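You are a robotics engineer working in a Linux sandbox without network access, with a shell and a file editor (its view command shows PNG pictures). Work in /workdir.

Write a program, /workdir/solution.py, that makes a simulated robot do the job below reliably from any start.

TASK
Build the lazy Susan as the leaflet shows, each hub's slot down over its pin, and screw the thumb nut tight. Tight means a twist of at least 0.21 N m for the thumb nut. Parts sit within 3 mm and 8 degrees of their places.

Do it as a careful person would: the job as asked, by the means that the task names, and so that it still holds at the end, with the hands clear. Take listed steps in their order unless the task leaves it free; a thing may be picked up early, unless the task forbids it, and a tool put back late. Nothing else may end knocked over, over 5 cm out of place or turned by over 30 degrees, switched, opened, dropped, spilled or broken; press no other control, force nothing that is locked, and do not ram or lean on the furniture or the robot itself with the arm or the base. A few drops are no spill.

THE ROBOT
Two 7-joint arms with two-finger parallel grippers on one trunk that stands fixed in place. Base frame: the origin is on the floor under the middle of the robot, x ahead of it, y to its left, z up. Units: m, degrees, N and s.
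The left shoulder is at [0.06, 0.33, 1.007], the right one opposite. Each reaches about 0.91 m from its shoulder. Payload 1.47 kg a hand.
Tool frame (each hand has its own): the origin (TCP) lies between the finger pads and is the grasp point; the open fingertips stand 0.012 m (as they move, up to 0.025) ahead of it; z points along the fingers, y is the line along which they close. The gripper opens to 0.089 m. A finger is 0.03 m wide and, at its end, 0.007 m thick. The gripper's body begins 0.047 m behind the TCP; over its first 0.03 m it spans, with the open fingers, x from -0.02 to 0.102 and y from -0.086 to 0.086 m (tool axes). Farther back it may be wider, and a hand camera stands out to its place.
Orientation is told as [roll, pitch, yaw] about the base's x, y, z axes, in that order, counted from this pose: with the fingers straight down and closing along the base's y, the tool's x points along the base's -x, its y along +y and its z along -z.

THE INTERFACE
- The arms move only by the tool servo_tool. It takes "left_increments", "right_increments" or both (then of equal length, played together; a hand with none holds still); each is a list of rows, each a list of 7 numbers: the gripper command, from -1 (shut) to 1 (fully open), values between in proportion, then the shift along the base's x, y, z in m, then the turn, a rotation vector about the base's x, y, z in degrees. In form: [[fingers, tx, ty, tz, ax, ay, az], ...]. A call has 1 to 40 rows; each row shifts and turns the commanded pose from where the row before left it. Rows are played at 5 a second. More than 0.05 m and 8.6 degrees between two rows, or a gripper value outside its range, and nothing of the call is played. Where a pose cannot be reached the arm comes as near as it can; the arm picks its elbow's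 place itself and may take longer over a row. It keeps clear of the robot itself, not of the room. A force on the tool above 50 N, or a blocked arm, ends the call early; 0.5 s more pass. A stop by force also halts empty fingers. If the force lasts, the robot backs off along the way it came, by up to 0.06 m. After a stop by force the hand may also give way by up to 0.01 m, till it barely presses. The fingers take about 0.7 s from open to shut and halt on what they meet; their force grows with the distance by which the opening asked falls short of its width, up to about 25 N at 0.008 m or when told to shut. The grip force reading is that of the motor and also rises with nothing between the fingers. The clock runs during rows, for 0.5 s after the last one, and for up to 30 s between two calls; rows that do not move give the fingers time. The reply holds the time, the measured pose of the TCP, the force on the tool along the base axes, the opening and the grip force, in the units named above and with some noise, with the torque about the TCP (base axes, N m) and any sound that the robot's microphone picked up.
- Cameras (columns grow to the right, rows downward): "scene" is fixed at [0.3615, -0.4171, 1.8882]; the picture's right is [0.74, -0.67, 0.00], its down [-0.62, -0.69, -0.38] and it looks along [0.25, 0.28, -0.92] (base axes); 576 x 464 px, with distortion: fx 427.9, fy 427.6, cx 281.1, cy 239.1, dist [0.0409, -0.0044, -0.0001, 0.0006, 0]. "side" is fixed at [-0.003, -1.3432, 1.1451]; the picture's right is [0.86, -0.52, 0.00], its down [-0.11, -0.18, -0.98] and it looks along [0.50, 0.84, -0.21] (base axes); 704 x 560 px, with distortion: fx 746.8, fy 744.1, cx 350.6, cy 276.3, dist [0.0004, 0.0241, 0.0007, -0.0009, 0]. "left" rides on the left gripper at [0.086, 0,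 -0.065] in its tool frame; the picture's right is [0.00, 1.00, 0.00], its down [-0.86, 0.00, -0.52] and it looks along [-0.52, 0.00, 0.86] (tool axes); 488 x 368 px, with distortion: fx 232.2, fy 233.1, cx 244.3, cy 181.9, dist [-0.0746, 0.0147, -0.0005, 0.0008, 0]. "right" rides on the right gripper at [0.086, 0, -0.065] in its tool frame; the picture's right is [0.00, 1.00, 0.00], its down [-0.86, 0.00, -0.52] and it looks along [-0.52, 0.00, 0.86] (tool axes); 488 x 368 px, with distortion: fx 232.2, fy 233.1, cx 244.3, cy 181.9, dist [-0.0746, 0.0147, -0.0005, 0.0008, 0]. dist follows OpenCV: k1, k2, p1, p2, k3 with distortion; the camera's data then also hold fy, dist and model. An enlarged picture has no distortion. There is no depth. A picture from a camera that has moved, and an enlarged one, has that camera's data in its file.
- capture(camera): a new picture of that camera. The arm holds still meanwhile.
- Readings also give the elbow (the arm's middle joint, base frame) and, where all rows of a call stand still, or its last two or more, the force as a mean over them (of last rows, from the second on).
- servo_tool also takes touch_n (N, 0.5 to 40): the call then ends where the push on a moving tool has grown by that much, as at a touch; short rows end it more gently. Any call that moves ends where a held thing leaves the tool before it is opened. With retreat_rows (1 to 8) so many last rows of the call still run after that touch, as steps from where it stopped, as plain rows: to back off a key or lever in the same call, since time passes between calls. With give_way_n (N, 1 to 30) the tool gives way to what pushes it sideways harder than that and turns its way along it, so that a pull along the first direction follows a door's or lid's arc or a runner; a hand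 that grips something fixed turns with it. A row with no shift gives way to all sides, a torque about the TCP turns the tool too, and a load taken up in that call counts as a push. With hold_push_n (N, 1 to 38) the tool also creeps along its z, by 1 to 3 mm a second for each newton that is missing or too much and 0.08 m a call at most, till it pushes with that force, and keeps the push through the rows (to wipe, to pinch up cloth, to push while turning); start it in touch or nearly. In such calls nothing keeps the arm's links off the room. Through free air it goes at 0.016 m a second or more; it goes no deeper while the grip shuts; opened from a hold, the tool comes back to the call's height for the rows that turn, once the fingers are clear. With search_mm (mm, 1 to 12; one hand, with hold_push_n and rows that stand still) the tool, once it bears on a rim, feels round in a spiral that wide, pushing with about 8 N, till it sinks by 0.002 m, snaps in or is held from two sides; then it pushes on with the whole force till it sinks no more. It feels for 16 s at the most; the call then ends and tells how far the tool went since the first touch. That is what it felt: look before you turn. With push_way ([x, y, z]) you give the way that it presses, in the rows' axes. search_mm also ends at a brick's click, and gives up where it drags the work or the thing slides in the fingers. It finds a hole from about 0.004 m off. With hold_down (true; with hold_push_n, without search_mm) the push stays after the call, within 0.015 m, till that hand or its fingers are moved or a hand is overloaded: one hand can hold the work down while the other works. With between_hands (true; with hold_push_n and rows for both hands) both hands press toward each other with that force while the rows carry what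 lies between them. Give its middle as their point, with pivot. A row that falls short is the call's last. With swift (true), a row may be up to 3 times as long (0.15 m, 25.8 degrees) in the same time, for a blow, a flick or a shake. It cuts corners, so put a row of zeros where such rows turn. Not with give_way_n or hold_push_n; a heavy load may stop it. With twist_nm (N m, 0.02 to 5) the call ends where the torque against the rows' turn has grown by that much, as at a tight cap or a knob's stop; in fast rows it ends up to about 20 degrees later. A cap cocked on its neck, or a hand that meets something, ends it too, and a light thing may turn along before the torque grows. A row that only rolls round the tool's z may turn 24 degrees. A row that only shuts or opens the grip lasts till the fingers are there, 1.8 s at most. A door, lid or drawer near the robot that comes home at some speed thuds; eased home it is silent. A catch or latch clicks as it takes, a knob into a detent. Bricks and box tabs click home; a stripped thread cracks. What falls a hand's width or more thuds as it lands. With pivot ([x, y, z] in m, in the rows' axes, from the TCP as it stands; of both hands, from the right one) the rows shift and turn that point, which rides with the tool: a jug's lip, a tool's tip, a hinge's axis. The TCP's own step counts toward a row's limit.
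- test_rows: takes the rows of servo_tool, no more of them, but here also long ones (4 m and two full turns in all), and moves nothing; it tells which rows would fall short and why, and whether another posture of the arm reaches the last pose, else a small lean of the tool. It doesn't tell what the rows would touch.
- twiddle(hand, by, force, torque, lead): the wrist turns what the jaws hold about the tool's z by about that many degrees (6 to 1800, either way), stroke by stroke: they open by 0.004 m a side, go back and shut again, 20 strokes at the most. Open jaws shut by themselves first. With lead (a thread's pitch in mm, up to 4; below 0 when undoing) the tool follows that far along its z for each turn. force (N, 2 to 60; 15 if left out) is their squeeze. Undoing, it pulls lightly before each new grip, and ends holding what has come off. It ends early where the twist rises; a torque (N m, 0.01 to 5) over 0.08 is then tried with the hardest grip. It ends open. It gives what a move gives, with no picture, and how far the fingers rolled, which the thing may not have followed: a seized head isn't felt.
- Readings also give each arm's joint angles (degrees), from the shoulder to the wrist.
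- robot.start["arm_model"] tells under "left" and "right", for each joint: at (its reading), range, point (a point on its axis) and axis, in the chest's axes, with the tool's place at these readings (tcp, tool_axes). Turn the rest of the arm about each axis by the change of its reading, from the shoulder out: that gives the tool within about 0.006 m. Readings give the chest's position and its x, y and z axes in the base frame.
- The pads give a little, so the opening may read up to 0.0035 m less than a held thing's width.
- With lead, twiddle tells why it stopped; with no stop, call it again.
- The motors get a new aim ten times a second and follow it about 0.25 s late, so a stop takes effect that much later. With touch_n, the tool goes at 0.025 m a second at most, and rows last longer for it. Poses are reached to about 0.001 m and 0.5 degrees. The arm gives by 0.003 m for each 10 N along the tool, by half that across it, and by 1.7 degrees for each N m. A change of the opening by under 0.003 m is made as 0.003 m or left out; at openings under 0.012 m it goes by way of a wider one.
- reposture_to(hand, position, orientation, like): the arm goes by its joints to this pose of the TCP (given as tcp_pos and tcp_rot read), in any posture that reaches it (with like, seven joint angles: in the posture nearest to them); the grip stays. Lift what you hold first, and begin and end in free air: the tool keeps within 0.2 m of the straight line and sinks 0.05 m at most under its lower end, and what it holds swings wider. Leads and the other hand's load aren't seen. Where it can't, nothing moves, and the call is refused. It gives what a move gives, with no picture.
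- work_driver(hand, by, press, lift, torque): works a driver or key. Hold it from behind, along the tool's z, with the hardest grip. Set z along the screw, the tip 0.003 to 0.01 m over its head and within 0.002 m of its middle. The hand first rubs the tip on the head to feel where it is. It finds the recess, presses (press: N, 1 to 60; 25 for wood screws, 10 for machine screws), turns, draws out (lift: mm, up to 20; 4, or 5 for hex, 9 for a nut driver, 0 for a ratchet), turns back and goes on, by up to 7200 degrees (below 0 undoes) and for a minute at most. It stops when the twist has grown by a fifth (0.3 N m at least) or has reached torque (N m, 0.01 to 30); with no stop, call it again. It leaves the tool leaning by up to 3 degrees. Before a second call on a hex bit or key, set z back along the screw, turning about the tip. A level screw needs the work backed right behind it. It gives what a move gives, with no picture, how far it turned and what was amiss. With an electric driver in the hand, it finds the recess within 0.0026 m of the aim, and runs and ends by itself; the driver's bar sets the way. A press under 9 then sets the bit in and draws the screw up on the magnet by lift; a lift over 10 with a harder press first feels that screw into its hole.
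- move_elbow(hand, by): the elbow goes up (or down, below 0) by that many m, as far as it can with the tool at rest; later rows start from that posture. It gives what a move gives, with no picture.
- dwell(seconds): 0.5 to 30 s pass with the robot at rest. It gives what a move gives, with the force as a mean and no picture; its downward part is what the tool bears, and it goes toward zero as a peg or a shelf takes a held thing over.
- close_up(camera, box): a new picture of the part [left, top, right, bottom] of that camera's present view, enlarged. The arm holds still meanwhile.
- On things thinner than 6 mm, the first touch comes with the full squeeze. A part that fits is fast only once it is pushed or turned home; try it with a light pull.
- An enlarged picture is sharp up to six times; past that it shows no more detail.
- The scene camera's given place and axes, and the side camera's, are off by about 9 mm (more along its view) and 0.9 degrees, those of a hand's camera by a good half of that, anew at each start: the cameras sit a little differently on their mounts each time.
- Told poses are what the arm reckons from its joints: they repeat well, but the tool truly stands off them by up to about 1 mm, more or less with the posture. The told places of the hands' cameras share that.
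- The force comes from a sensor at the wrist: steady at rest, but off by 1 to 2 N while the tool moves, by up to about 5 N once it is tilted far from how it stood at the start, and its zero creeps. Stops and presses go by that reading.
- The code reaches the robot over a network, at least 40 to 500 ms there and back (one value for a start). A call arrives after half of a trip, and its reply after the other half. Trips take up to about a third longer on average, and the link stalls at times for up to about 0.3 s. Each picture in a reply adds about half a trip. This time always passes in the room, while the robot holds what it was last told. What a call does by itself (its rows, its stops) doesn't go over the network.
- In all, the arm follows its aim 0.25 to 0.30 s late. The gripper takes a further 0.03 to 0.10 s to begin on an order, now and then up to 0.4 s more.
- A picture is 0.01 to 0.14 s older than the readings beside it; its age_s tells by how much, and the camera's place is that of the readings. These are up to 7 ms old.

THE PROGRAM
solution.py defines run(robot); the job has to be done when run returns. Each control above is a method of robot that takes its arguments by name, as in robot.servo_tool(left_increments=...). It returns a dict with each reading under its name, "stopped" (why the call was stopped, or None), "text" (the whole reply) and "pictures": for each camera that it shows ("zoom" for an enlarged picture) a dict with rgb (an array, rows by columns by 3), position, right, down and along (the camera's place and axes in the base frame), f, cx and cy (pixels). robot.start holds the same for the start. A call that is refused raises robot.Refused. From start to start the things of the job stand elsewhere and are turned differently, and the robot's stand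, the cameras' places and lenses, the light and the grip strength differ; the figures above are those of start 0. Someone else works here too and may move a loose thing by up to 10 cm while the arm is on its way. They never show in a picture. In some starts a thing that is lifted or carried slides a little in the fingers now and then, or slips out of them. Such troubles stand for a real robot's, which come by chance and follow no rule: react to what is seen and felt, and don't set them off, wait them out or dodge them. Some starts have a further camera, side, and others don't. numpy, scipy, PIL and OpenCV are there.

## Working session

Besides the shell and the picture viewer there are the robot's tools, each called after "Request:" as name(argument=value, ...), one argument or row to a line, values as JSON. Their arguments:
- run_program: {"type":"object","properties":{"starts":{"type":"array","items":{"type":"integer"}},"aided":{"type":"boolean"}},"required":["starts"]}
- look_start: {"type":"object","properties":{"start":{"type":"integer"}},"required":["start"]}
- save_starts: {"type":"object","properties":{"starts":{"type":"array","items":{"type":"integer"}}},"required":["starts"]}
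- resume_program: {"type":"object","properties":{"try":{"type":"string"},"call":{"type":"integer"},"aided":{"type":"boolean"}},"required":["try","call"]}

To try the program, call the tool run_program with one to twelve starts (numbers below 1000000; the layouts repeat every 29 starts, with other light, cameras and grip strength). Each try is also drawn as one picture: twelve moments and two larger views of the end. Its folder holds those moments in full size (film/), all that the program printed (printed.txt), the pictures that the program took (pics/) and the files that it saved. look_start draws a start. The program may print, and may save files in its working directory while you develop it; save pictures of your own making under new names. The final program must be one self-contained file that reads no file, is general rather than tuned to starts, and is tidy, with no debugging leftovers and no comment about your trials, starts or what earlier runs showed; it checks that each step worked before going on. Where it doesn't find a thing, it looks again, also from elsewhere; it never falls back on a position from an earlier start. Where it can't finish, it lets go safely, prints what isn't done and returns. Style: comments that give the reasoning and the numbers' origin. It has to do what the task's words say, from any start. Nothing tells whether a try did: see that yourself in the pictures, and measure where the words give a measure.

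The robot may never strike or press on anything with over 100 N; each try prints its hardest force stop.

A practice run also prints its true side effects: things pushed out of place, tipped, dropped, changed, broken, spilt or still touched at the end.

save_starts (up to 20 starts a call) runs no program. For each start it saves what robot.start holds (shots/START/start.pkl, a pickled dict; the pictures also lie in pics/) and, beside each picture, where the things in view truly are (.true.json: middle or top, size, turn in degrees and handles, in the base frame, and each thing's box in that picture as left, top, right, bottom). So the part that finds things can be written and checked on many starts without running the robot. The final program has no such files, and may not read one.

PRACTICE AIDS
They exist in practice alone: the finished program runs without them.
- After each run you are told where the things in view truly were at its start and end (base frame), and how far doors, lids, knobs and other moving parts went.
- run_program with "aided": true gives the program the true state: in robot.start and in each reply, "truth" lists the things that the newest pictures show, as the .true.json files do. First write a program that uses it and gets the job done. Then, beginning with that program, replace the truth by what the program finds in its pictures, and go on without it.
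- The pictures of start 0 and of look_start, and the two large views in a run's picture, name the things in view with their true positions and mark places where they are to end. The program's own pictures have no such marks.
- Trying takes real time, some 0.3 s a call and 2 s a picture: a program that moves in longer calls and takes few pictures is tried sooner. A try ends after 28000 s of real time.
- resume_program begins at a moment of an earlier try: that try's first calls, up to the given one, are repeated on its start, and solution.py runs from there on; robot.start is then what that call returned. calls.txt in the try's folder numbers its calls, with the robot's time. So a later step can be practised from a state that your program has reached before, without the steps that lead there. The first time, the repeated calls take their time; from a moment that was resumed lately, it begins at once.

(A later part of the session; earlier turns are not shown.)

View /workdir/pics/a.png

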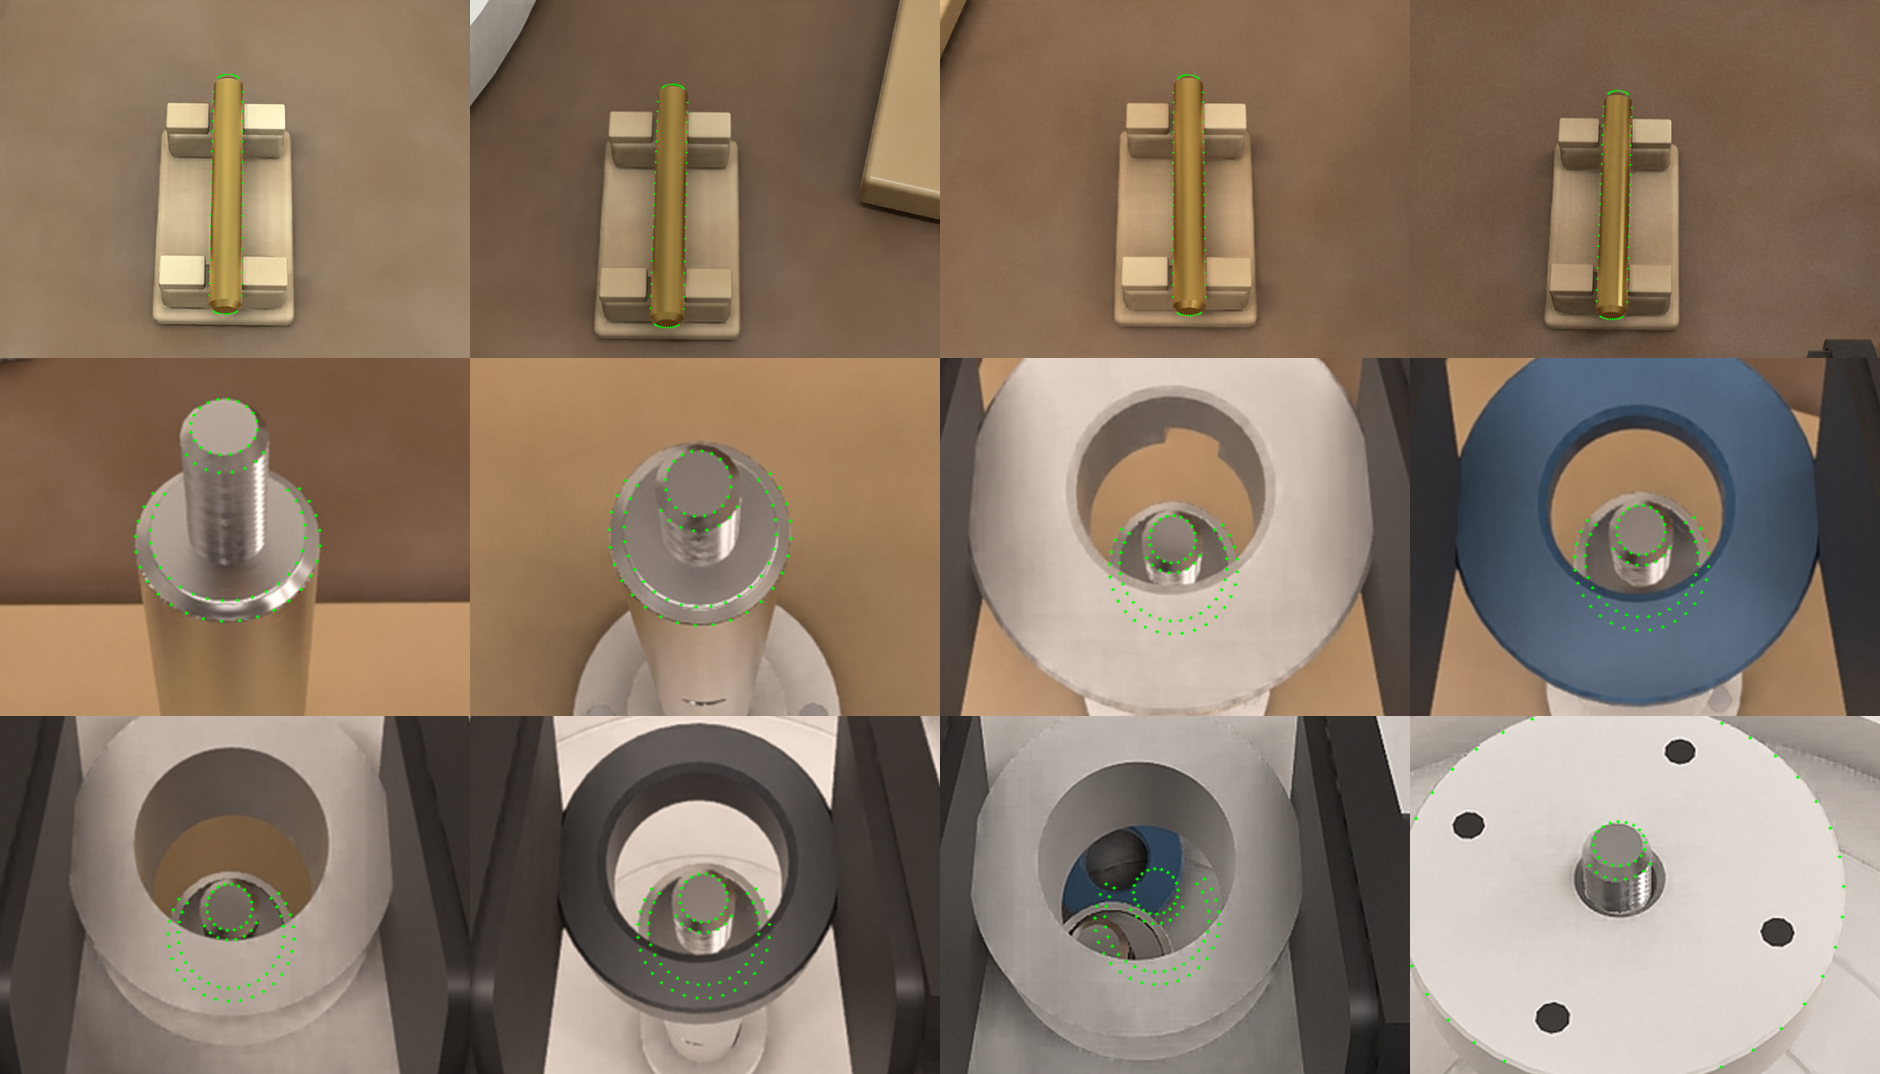

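```bash
cd /workdir; ls runs/009_start7 runs/023_start7; for r in 007 008 009 010; do echo "== $r"; sed -n '/^def run/,$p' runs/${r}_start7/solution.py 2>/dev/null | cut -c1-260; done; cat runs/009_start7/printed.txt | cut -c1-200 | head -30
```

```text
runs/009_start7:
calls.txt
film
film.png
log.pkl
log.txt
pics
printed.txt
solution.py

runs/023_start7:
calls.txt
film
film.png
log.pkl
log.txt
pics
printed.txt
solution.py
== 007
def run(robot):
    b=Bot(robot)
    h='right'
    b.repo('right',[0.55,-0.30,1.0],tool(0,60))
    b.move(h,[0.70,-0.1,0.85],tool(0,60))
    D=[]
    def rec(tag): D.append((tag,b.cmd[h][0].copy(),b.pose(h)[0],b.last[h+'_tcp_rot'],b.last[h+'_joint angles']))
    for ax in range(3):
        for s in [1]*20+[-1]*20:
            d=np.zeros(3); d[ax]=s*0.0002; b.by(h,d,quiet=True); rec(ax)
    for k in range(4):
        b.last=robot.dwell(seconds=3); rec(3)
    p0=b.cmd[h][0].copy(); rng=np.random.default_rng(0)
    for k in range(12):
        b.move(h,p0+[-0.01,0,0],quiet=True); b.move(h,p0,quiet=True); rec(4)
    for k in range(12):
        d=rng.normal(size=3); b.move(h,p0+0.01*d/np.linalg.norm(d),quiet=True); b.move(h,p0,quiet=True); rec(5)
    pickle.dump(D,open('D.pkl','wb'))
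== 008
def run(robot):
    b=Bot(robot); T=robot.start['truth']
    h='right'
    pole=np.array([0.558,-0.1,0.7592]); yaw=5
    f=np.radians(20)
    z=np.array([-np.sin(f),0,-np.cos(f)]); x=np.array([0,-1.,0]); R=rz(yaw)@np.c_[x,np.cross(z,x),z]
    b.repo(h,pole+[0,0,0.15],R,seed=[20,30,0,100,0,50,-90])
    b.cap(h,'pole')
    b.move(h,pole-0.05*R[:,2],g=gval(0.032))
    b.cap(h,'pole')
    b.move(h,pole-0.018*R[:,2],step=0.005,touch_n=4)
    b.cap(h,'pole')
    b.grip(h,0,3)
    b.cap(h,'pole')
    b.by(h,[0,0,0.03],step=0.01,hold=3)
    b.cap(h,'pole')
    b.by(h,[0,0,0.17],step=0.03,hold=3)
    S=np.array([0.7376,-0.1051,0.782])
    R2=tool(68,90)
    b.repo(h,S+[-0.12,0,0.2]-0.018*R2[:,2],R2,seed=[-20,60,60,70,0,50,-60])
    b.move(h,S+[0,0,0.2]-0.018*R2[:,2],hold=3)
    b.move(h,S+[0,0,0.1355+0.008]-0.018*R2[:,2],step=0.02,hold=3)
    b.cap(h,'hover')
    for p,az,pi in(([0.62,-0.10,0.80],-15,66),([0.70,0.02,0.81],-45,66)):
        b.move('left',np.array(p)+[0,0.02,0.06],tool(az,pi))
        b.move('left',p,tool(az,pi)); b.cap('left','obs'); b.zoom('left',S+[0,0,0.02],0.05,'obs')
    b.dump()
== 009
def run(robot):
    b=Bot(robot); T=robot.start['truth']
    h='right'
    pole=np.array([0.558,-0.1,0.7592]); yaw=5
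    f=np.radians(20)
    z=np.array([-np.sin(f),0,-np.cos(f)]); x=np.array([0,-1.,0]); R=rz(yaw)@np.c_[x,np.cross(z,x),z]
    b.repo(h,pole+[0,0,0.15],R,seed=[20,30,0,100,0,50,100])
    b.move(h,pole-0.05*R[:,2],g=gval(0.032))
    b.move(h,pole-0.018*R[:,2],step=0.005,touch_n=4)
    b.grip(h,0,3)
    b.by(h,[0,0,0.03],step=0.01,hold=3)
    b.by(h,[0,0,0.17],step=0.03,hold=3)
    S=np.array([0.7376,-0.1051,0.782])
    R2=tool(68,90)
    b.by(h,[0,0,0],R=rz(90)@R)
    b.by(h,[0,0,0],R=rz(170)@R)
    b.move(h,S+[-0.06,0,0.2]-0.018*R2[:,2],R2)
    b.move(h,S+[0,0,0.2]-0.018*R2[:,2],hold=3)
    b.move(h,S+[0,0,0.1355+0.008]-0.018*R2[:,2],step=0.02,hold=3)
    b.cap(h,'hover')
    b.move('left',[0.58,0.0,0.9],tool(-25,64))
    for p,az,pi in(([0.62,-0.09,0.80],-15,64),([0.70,0.02,0.81],-45,64)):
        b.move('left',p,tool(az,pi)); b.cap('left','obs'); b.zoom('left',S+[0,0,0.02],0.05,'obs')
    b.dump()
== 010
def run(robot):
    b=Bot(robot); T=robot.start['truth']
    h='right'
    p,R=b.pose(h); c=p+0.018*R[:,2]; R2=rz(-5.2)@R
    b.move(h,c-0.018*R2[:,2]+[0,0,-0.005],R2,step=0.003)
    b.zoom('left',[0.7376,-0.1051,0.80],0.05,'obs')
    for k in range(8):
        r=b.by(h,[0,0,-0.004],step=0.002,touch_n=6,hold=0)
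        if r['stopped']: break
    b.zoom('left',[0.7376,-0.1051,0.80],0.05,'in')
    b.by(h,[0,0,-0.004],step=0.001,touch_n=12)
    b.grip(h,0.05)
    b.by(h,-0.05*R2[:,2])
    b.zoom('left',[0.7376,-0.1051,0.80],0.05,'free')
    b.move('left',[0.55,0.15,0.95],tool(-25,60))
    b.by(h,[-0.05,-0.1,0.03])
    b.repo(h,[0.6,-0.27,0.90],tool(8,60),seed=[10,30,0,110,0,-30,0])
    pin=np.array([0.674,-0.264,0.757])
    for az,pi,d in((8,60,0.04),(8,30,0.03),(60,60,0.04)):
        R=tool(az,pi); b.move(h,pin+[0,0,0.02]-d*R[:,2],R,g=1); b.zoom(h,pin,0.04,'pin')
    b.move(h,[0.6,-0.2,0.88],tool(0,60))
    b.move(h,[0.64,-0.105,0.80],tool(-2,60)); b.zoom(h,[0.7376,-0.1051,0.80],0.04,'hole')
    b.move(h,[0.68,-0.105,1.04],tool(-2,60)); b.zoom(h,[0.7376,-0.1051,1.01],0.04,'top')
    b.move(h,[0.72,-0.105,1.06],tool(-2,60)); b.zoom(h,[0.7376,-0.1051,1.01],0.04,'top')
    b.dump()
```

```bash
cd /workdir; ls; ls src dev; wc -l src/*; cat src/00_head.py src/10_geometry.py src/20_view.py
```

```text
dev
mk.sh
mont.py
pics
runs
shots
solution.py
src
start0
dev:
M.pkl
M7.pkl
c1.py
c2.py
c7.py
cal1.py
cal2.py
cam.py
kin.py
lib0.py
lib1.py
lib2.py
model.py
p1.py
pin1.py
pole1.py
r1.py
s1.py
s2.py
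shelf1.py
showlog.py
t.py
truth.py
vis.py

src:
00_head.py
10_geometry.py
20_view.py
30_locate.py
35_spot.py
   56 src/00_head.py
   93 src/10_geometry.py
  170 src/20_view.py
  157 src/30_locate.py
  140 src/35_spot.py
  616 total
"""Build the lazy Susan: pole, two tiers (pin, hub, ring, shelf, collar), pivot plate and thumb nut.

Everything is located by laying a part's known outline over the edges in the hand cameras' pictures.
Lengths are in m and angles in degrees, except inside fits, where small turns are in radians.
"""
from collections import namedtuple

import cv2
import numpy as np
from scipy.spatial.transform import Rotation

# ---------------------------------------------------------------- the kit, as measured in close-ups

TABLE = 0.740                 # height of the table top
BASE_HALF, BASE_TOP = 0.1098, TABLE + 0.0114
SOCKET_TOP, SOCKET_R, FLANGE_R = TABLE + 0.042, 0.0189, 0.035
SLOT_HALF = (0.0043, 0.0096)              # the socket's slot; its long side lies along the base's y

# The pole's own frame: origin in the middle of its shoulder, z up the pole, x along the cross holes.
POLE_R, POLE_LENGTH = 0.0095, 0.2247      # from the shoulder to the top face
TANG_HALF, TANG_LENGTH = (0.004, 0.0093), 0.025
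STUD_R, STUD_LENGTH = 0.004, 0.0208
HOLE_R, HOLE_HEIGHTS = 0.0034, (0.020, 0.1355)
POLE_ON_REST = TABLE + 0.019              # height of its axis as it is laid out

PIN_R, PIN_HALF = 0.003, 0.025
PIN_ON_REST = TABLE + 0.0165

# radius and height are those of what the fingers take (for a shelf, its boss); bore is the hole's
# radius, bevel its lead-in; grip is how high over the part's underside the fingers' low corner goes.
Round = namedtuple("Round", "radius height bore bevel grip")
ROUND = {
    "hub": Round(0.0219, 0.022, 0.010, 0.0008, 0.005),
    "ring": Round(0.0209, 0.008, 0.010, 0.0007, 0.0018),
    "shelf": Round(0.017, 0.030, 0.010, 0.0003, 0.011),
    "collar": Round(0.0159, 0.014, 0.010, 0.0006, 0.003),
    "plate": Round(0.0269, 0.012, 0.0044, 0.0007, 0.002),
    "nut": Round(0.0155, 0.015, 0.0045, 0.0008, 0.0035),
}
TRAY_R, TRAY_HEIGHT = 0.128, 0.026        # a shelf's rim
NOTCH_WIDTH, NOTCH_HEIGHT = 0.007, 0.006  # the slot in a hub's underside

# ---------------------------------------------------------------- the gripper, in its tool frame

FULL_OPENING = 0.089
PAD_HALF, FINGER_THICKNESS = 0.0147, 0.0074
CAMERA_AT = np.array([0.086, 0.0, -0.065])
CAMERA_AXES = np.array([[0.0, 1.0, 0.0], [-0.8561, 0.0, -0.5168], [-0.5168, 0.0, 0.8561]])

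UP = np.array([0.0, 0.0, 1.0])


def fingertip(opening):
    """How far the tips stand ahead of the TCP: they swing on 55 mm links, from 12 mm (open) to 25 mm."""
    return np.sqrt(0.055 ** 2 - (opening / 2 - 0.009) ** 2) - 0.030


# ---------------------------------------------------------------- geometry

def unit(v):
    return np.asarray(v, float) / np.linalg.norm(v)


def rotation(vector):
    """Rotation matrix of a rotation vector in radians."""
    angle = np.linalg.norm(vector)
    if angle < 1e-12:
        return np.eye(3)
    x, y, z = np.asarray(vector) / angle
    k = np.array([[0, -z, y], [z, 0, -x], [-y, x, 0]])
    return np.eye(3) + np.sin(angle) * k + (1 - np.cos(angle)) * k @ k


def about(axis, degrees):
    return rotation(np.radians(degrees) * unit(axis))


def yawed(degrees):
    return about(UP, degrees)


def turn_of(matrix):
    """Rotation vector in degrees."""
    return Rotation.from_matrix(matrix).as_rotvec(degrees=True)


def swing(a, b):
    """The least rotation that takes direction a to direction b."""
    axis = np.cross(unit(a), unit(b))
    sine = np.linalg.norm(axis)
    return rotation(axis / sine * np.arctan2(sine, unit(a) @ unit(b))) if sine > 1e-9 else np.eye(3)


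def heading(degrees):
    return yawed(degrees)[:, 0]


def azimuth(v):
    return float(np.degrees(np.arctan2(v[1], v[0])))


def wrap(degrees, period=360):
    return (degrees + period / 2) % period - period / 2


def at_height(p, z):
    return np.array([p[0], p[1], z])


def tool(towards, pitch=60):
    """Tool axes with the camera on top and the fingers tipped up from straight down by pitch."""
    s, c = np.sin(np.radians(pitch)), np.cos(np.radians(pitch))
    return yawed(towards) @ np.array([[c, 0, s], [0, -1, 0], [s, 0, -c]])


# An outline is an array of shape (2, n, 3): n points on a thing's edges, and the edges' directions.

def segment(a, b, n):
    a, b = np.asarray(a, float), np.asarray(b, float)
    steps = (np.arange(n)[:, None] + 0.5) / n
    return np.array([a + steps * (b - a), np.tile(unit(b - a), (n, 1))])


def arc(radius, z, n, middle=0.0, half=np.pi):
    a = middle + half * (2 * (np.arange(n) + 0.5) / n - 1)
    return np.array([np.c_[radius * np.cos(a), radius * np.sin(a), np.full(n, z)],
                     np.c_[-np.sin(a), np.cos(a), np.zeros(n)]])


def rectangle(half_x, half_y, z, n):
    corners = np.array([[half_x, half_y, z], [-half_x, half_y, z], [-half_x, -half_y, z], [half_x, -half_y, z]])
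    return join(*[segment(0.9 * a + 0.1 * b, 0.1 * a + 0.9 * b, n) for a, b in zip(corners, np.roll(corners, 1, 0))])


def flanks(eye, radius, z0, z1, n):
    """The two lines that bound a cylinder round the z axis, as seen from eye."""
    middle, half = np.arctan2(eye[1], eye[0]), np.arccos(min(radius / np.hypot(eye[0], eye[1]), 1))
    sides = [radius * np.array([np.cos(a), np.sin(a), 0]) for a in (middle - half, middle + half)]
    return join(*[segment(side + z0 * UP, side + z1 * UP, n) for side in sides])


def join(*outlines):
    return np.concatenate(outlines, axis=1)


def placed(outline, origin, axes=np.eye(3)):
    points, directions = outline @ axes.T
    return np.array([points + origin, directions])


# ---------------------------------------------------------------- pictures

def edge_field(image, sigma):
    """Each pixel's edge direction as (cos, sin) of the doubled angle, so that light on dark counts like
    dark on light. Its length nears 1 from a step of some 10 grey levels on, whatever the exposure."""
    smooth = cv2.GaussianBlur(image, (0, 0), sigma)
    gx, gy = (cv2.Sobel(smooth, cv2.CV_32F, dx, 1 - dx, scale=sigma / 8) for dx in (1, 0))
    xx, yy, xy = (gx * gx).mean(2), (gy * gy).mean(2), (gx * gy).mean(2)
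    return np.array([xx - yy, 2 * xy]) / (xx + yy + 2.5 ** 2)


Edges = namedtuple("Edges", "pixels across weight visible")


class View:
    """One picture of a hand's camera, with the tool's pose and the fingers' opening at that moment.

    mount is what the camera's given data are off by: shift and turn in tool axes, and focal scale.
    """

    def __init__(self, picture, opening, mount):
        self.image = picture["rgb"].astype(np.float32)
        self.smooth = cv2.GaussianBlur(self.image, (0, 0), 0.8)
        self.size = np.array(self.image.shape[1::-1])
        self.given_focal = np.array([picture["f"], picture.get("fy", picture["f"])])
        self.centre = np.array([picture["cx"], picture["cy"]]) - 0.5   # given from the first pixel's corner
        self.lens = np.array(picture.get("dist", np.zeros(5)), float)
        u, _, v = np.linalg.svd(np.array([picture["right"], picture["down"], picture["along"]], float))
        self.tool_axes = (u @ v).T @ CAMERA_AXES
        self.tcp = np.array(picture["position"]) - self.tool_axes @ CAMERA_AT
        self.opening = opening
        self.fields = {}
        self.set_mount(mount)
        self.mask_fingers()

    def set_mount(self, mount):
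        self.eye = self.tcp + self.tool_axes @ (CAMERA_AT + mount[:3])
        self.axes = CAMERA_AXES @ rotation(mount[3:6]).T @ self.tool_axes.T
        self.focal = self.given_focal * (1 + mount[6])

    def project(self, points):
        q = (np.asarray(points) - self.eye) @ self.axes.T
        depth = np.maximum(q[..., 2], 1e-3)
        x, y = q[..., 0] / depth, q[..., 1] / depth
        k1, k2, p1, p2, k3 = self.lens
        r2 = x * x + y * y
        k = 1 + r2 * (k1 + r2 * (k2 + r2 * k3))
        bent = [x * k + 2 * p1 * x * y + p2 * (r2 + 2 * x * x), y * k + p1 * (r2 + 2 * y * y) + 2 * p2 * x * y]
        return np.stack(bent, -1) * self.focal + self.centre

    def pixels(self, length, point):
        """How many pixels a length spans at that point."""
        return length * self.focal[0] / max((point - self.eye) @ self.axes[2], 0.01)

    def mask_fingers(self):
        """Mark where the fingers are in the picture, so that their edges are not taken for a part's."""
        self.clear = np.ones(self.image.shape[:2], np.uint8)
        tip, w = fingertip(self.opening), self.opening / 2
        # Each block: half width along x, then corners as (y, z) from the pad's tip.
        blocks = [(0.0158, [(-0.0006, -0.0005), (0.008, -0.0005), (0.008, -0.04), (-0.0006, -0.04)]),
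                  (0.0158, [(0.005, -0.0185), (0.0125, -0.0185), (0.0125, -0.04), (0.005, -0.04)]),
                  (0.021, [(0.0, -0.038), (0.016, -0.038), (0.045, -0.066), (0.045, -0.07), (0.0, -0.07)])]
        for side in (1, -1):
            for half, section in blocks:
                corners = np.array([[x, side * (w + y), tip + z] for x in (half, -half) for y, z in section])
                pixels = np.clip(self.project(corners @ self.tool_axes.T + self.tcp), -5000, 5000)
                cv2.fillConvexPoly(self.clear, cv2.convexHull(pixels.round().astype(np.int32)), 0)
        self.clear[:3] = self.clear[-3:] = self.clear[:, :3] = self.clear[:, -3:] = 0

    def lookup(self, array, pixels):
        index = np.clip(pixels.round(), 0, self.size - 1).astype(int)
        return array[..., index[..., 1], index[..., 0]]

    def colours(self, pixels):
        flat = np.clip(pixels, -9, 9999).astype(np.float32).reshape(len(pixels), -1, 2)
        found = cv2.remap(self.smooth, flat[..., 0], flat[..., 1], cv2.INTER_LINEAR, borderMode=cv2.BORDER_REPLICATE)
        return found.reshape(*pixels.shape[:-1], 3)

    def table_colour(self):
        """Most things are greyer than the brown table, and the tan board is brighter."""
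        points = np.stack(np.meshgrid(*np.linspace(AREA[0], AREA[1], 120).T, [TABLE]), -1).reshape(-1, 3)
        rays, pixels = points - self.eye, self.project(points)
        seen = (rays @ self.axes[2] > 0.5 * np.linalg.norm(rays, axis=1)) & (self.lookup(self.clear, pixels) > 0)
        colours = self.colours(pixels[seen]) + 1 if seen.sum() > 20 else self.smooth.reshape(-1, 3) + 1
        redness = colours[:, 0] / colours[:, 2]
        brown = colours[redness >= 0.8 * np.percentile(redness, 80)]
        return np.median(brown[brown.sum(1) <= np.percentile(brown.sum(1), 60)], 0)

    def trace(self, outline):
        """An outline's pixels, and the unit vectors along it in the picture."""
        pixels = self.project(outline[0])
        along = self.project(outline[0] + 1e-4 * outline[1]) - pixels
        return pixels, along / (np.linalg.norm(along, axis=1)[:, None] + 1e-12)

    def search(self, outline, reach, step):
        """Slide an outline over the picture, by up to reach in steps of step (both in m at its
        distance): the best shift in pixels, and its score, which is near 1 where edges run along
        all that is seen of it and near 0 on mere texture."""
        stride = max(1, round(self.pixels(step, outline[0].mean(0))))
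        if stride not in self.fields:
            self.fields[stride] = edge_field(self.image, max(0.8, 0.7 * stride))
        steps = max(1, round(self.pixels(reach, outline[0].mean(0)) / stride))
        shifts = np.mgrid[-steps:steps + 1, -steps:steps + 1].reshape(2, -1).T
        pixels, along = self.trace(outline)
        wanted = np.array([along[:, 1] ** 2 - along[:, 0] ** 2, -2 * along[:, 0] * along[:, 1]])
        moved = pixels + stride * shifts[:, None]
        clear = self.lookup(self.clear, moved)
        scores = ((self.lookup(self.fields[stride], moved) * wanted[:, None]).sum(0) * clear).sum(1)
        # Of two like matches the nearer one wins.
        scores *= (1 - 0.1 * (shifts ** 2).sum(1) / steps ** 2) / np.maximum(clear.sum(1), 0.6 * len(pixels))
        return stride * shifts[scores.argmax()], scores.max()

    def edges(self, outline, reach, shift=0):
        """For each point of an outline, the nearest clear edge within reach pixels across it."""
        pixels, along = self.trace(outline)
        pixels = pixels + shift
        across = np.c_[along[:, 1], -along[:, 0]]
        offsets = np.arange(-reach - 1.5, reach + 1.51, 0.5)
        patch = (pixels[:, None, None] + offsets[:, None, None] * across[:, None, None]
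                 + np.arange(-2, 3)[:, None] * along[:, None, None])
        profile = self.colours(patch).mean(2)
        slope = np.linalg.norm(profile[:, 2:] - profile[:, :-2], axis=2)
        before, here, after, offsets = slope[:, :-2], slope[:, 1:-1], slope[:, 2:], offsets[2:-2]
        merit = ((here >= after) & (here > before)) * np.minimum(here, 25)
        merit = merit * np.exp(-0.5 * (offsets / (0.8 * reach + 0.5)) ** 2)
        best = (np.arange(len(pixels)), merit.argmax(1))
        a, b, c = before[best], here[best], after[best]
        found = pixels + across * (offsets[best[1]] + 0.25 * (a - c) / np.minimum(a - 2 * b + c, -1e-6))[:, None]
        visible = self.lookup(self.clear, pixels) * self.lookup(self.clear, found)
        return Edges(found, across, visible * (merit[best] > 1.5) * np.minimum(b / 8, 1), visible)


def locate(views, model, starts, spread, reach, step=0.0007):
    """Adjust a model's numbers till its outlines, model(numbers, view), lie on the edges in all views.

    Of the starts the one is taken whose outlines are best found within reach (m); spread tells how far
    each number may be from it. Returns the numbers and, for each outline, the least share of it
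    that has an edge in a view.
    """
    tried = [[view.search(outline, reach, step) for view in views for outline in model(np.array(start, float), view)]
             for start in starts]
    best = int(np.argmax([sum(score for _, score in found) for found in tried]))
    start, spread = np.array(starts[best], float), np.array(spread, float)
    shifts, change = [shift for shift, _ in tried[best]], np.zeros(len(start))

    def outlines(change):
        return ((view, outline) for view in views for outline in model(start + change * spread, view))

    def misfits(change):
        return np.concatenate([((view.project(outline[0]) - e.pixels) * e.across).sum(1)
                               for (view, outline), e in zip(outlines(change), edges)])

    for band in (5, 5, 3, 2, 2):
        edges = [view.edges(outline, band, shift) for (view, outline), shift in zip(outlines(change), shifts)]
        weight = np.concatenate([e.weight for e in edges]) ** 2
        misfit = misfits(change)
        slopes = np.array([(misfits(change + 0.01 * one) - misfit) / 0.01 for one in np.eye(len(start))]).T
        before = change
        # Least squares in which far edges count less and less: some belong to reflections or other
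        # things. Neighbouring points err alike, so the start is given the weight of four of them.
        for noise in (20, 5, 2, 1, 1) if np.any(shifts) else [band / 4] * 4:
            trusted = slopes.T * weight / (noise ** 2 + (misfit + slopes @ (change - before)) ** 2)
            prior = 4 / max(noise, 1) ** 2 * np.eye(len(start))
            change = np.linalg.solve(trusted @ slopes + prior, trusted @ (slopes @ before - misfit))
        shifts = np.zeros((len(shifts), 2))
    fits = np.split((np.abs(misfits(change)) < 1.5) & (weight > 0.06), np.cumsum([len(e.weight) for e in edges])[:-1])
    shares = [fit.sum() / max(e.visible.sum(), 0.5 * len(fit)) for fit, e in zip(fits, edges)]
    return start + change * spread, np.reshape(shares, (len(views), -1)).min(0)
```

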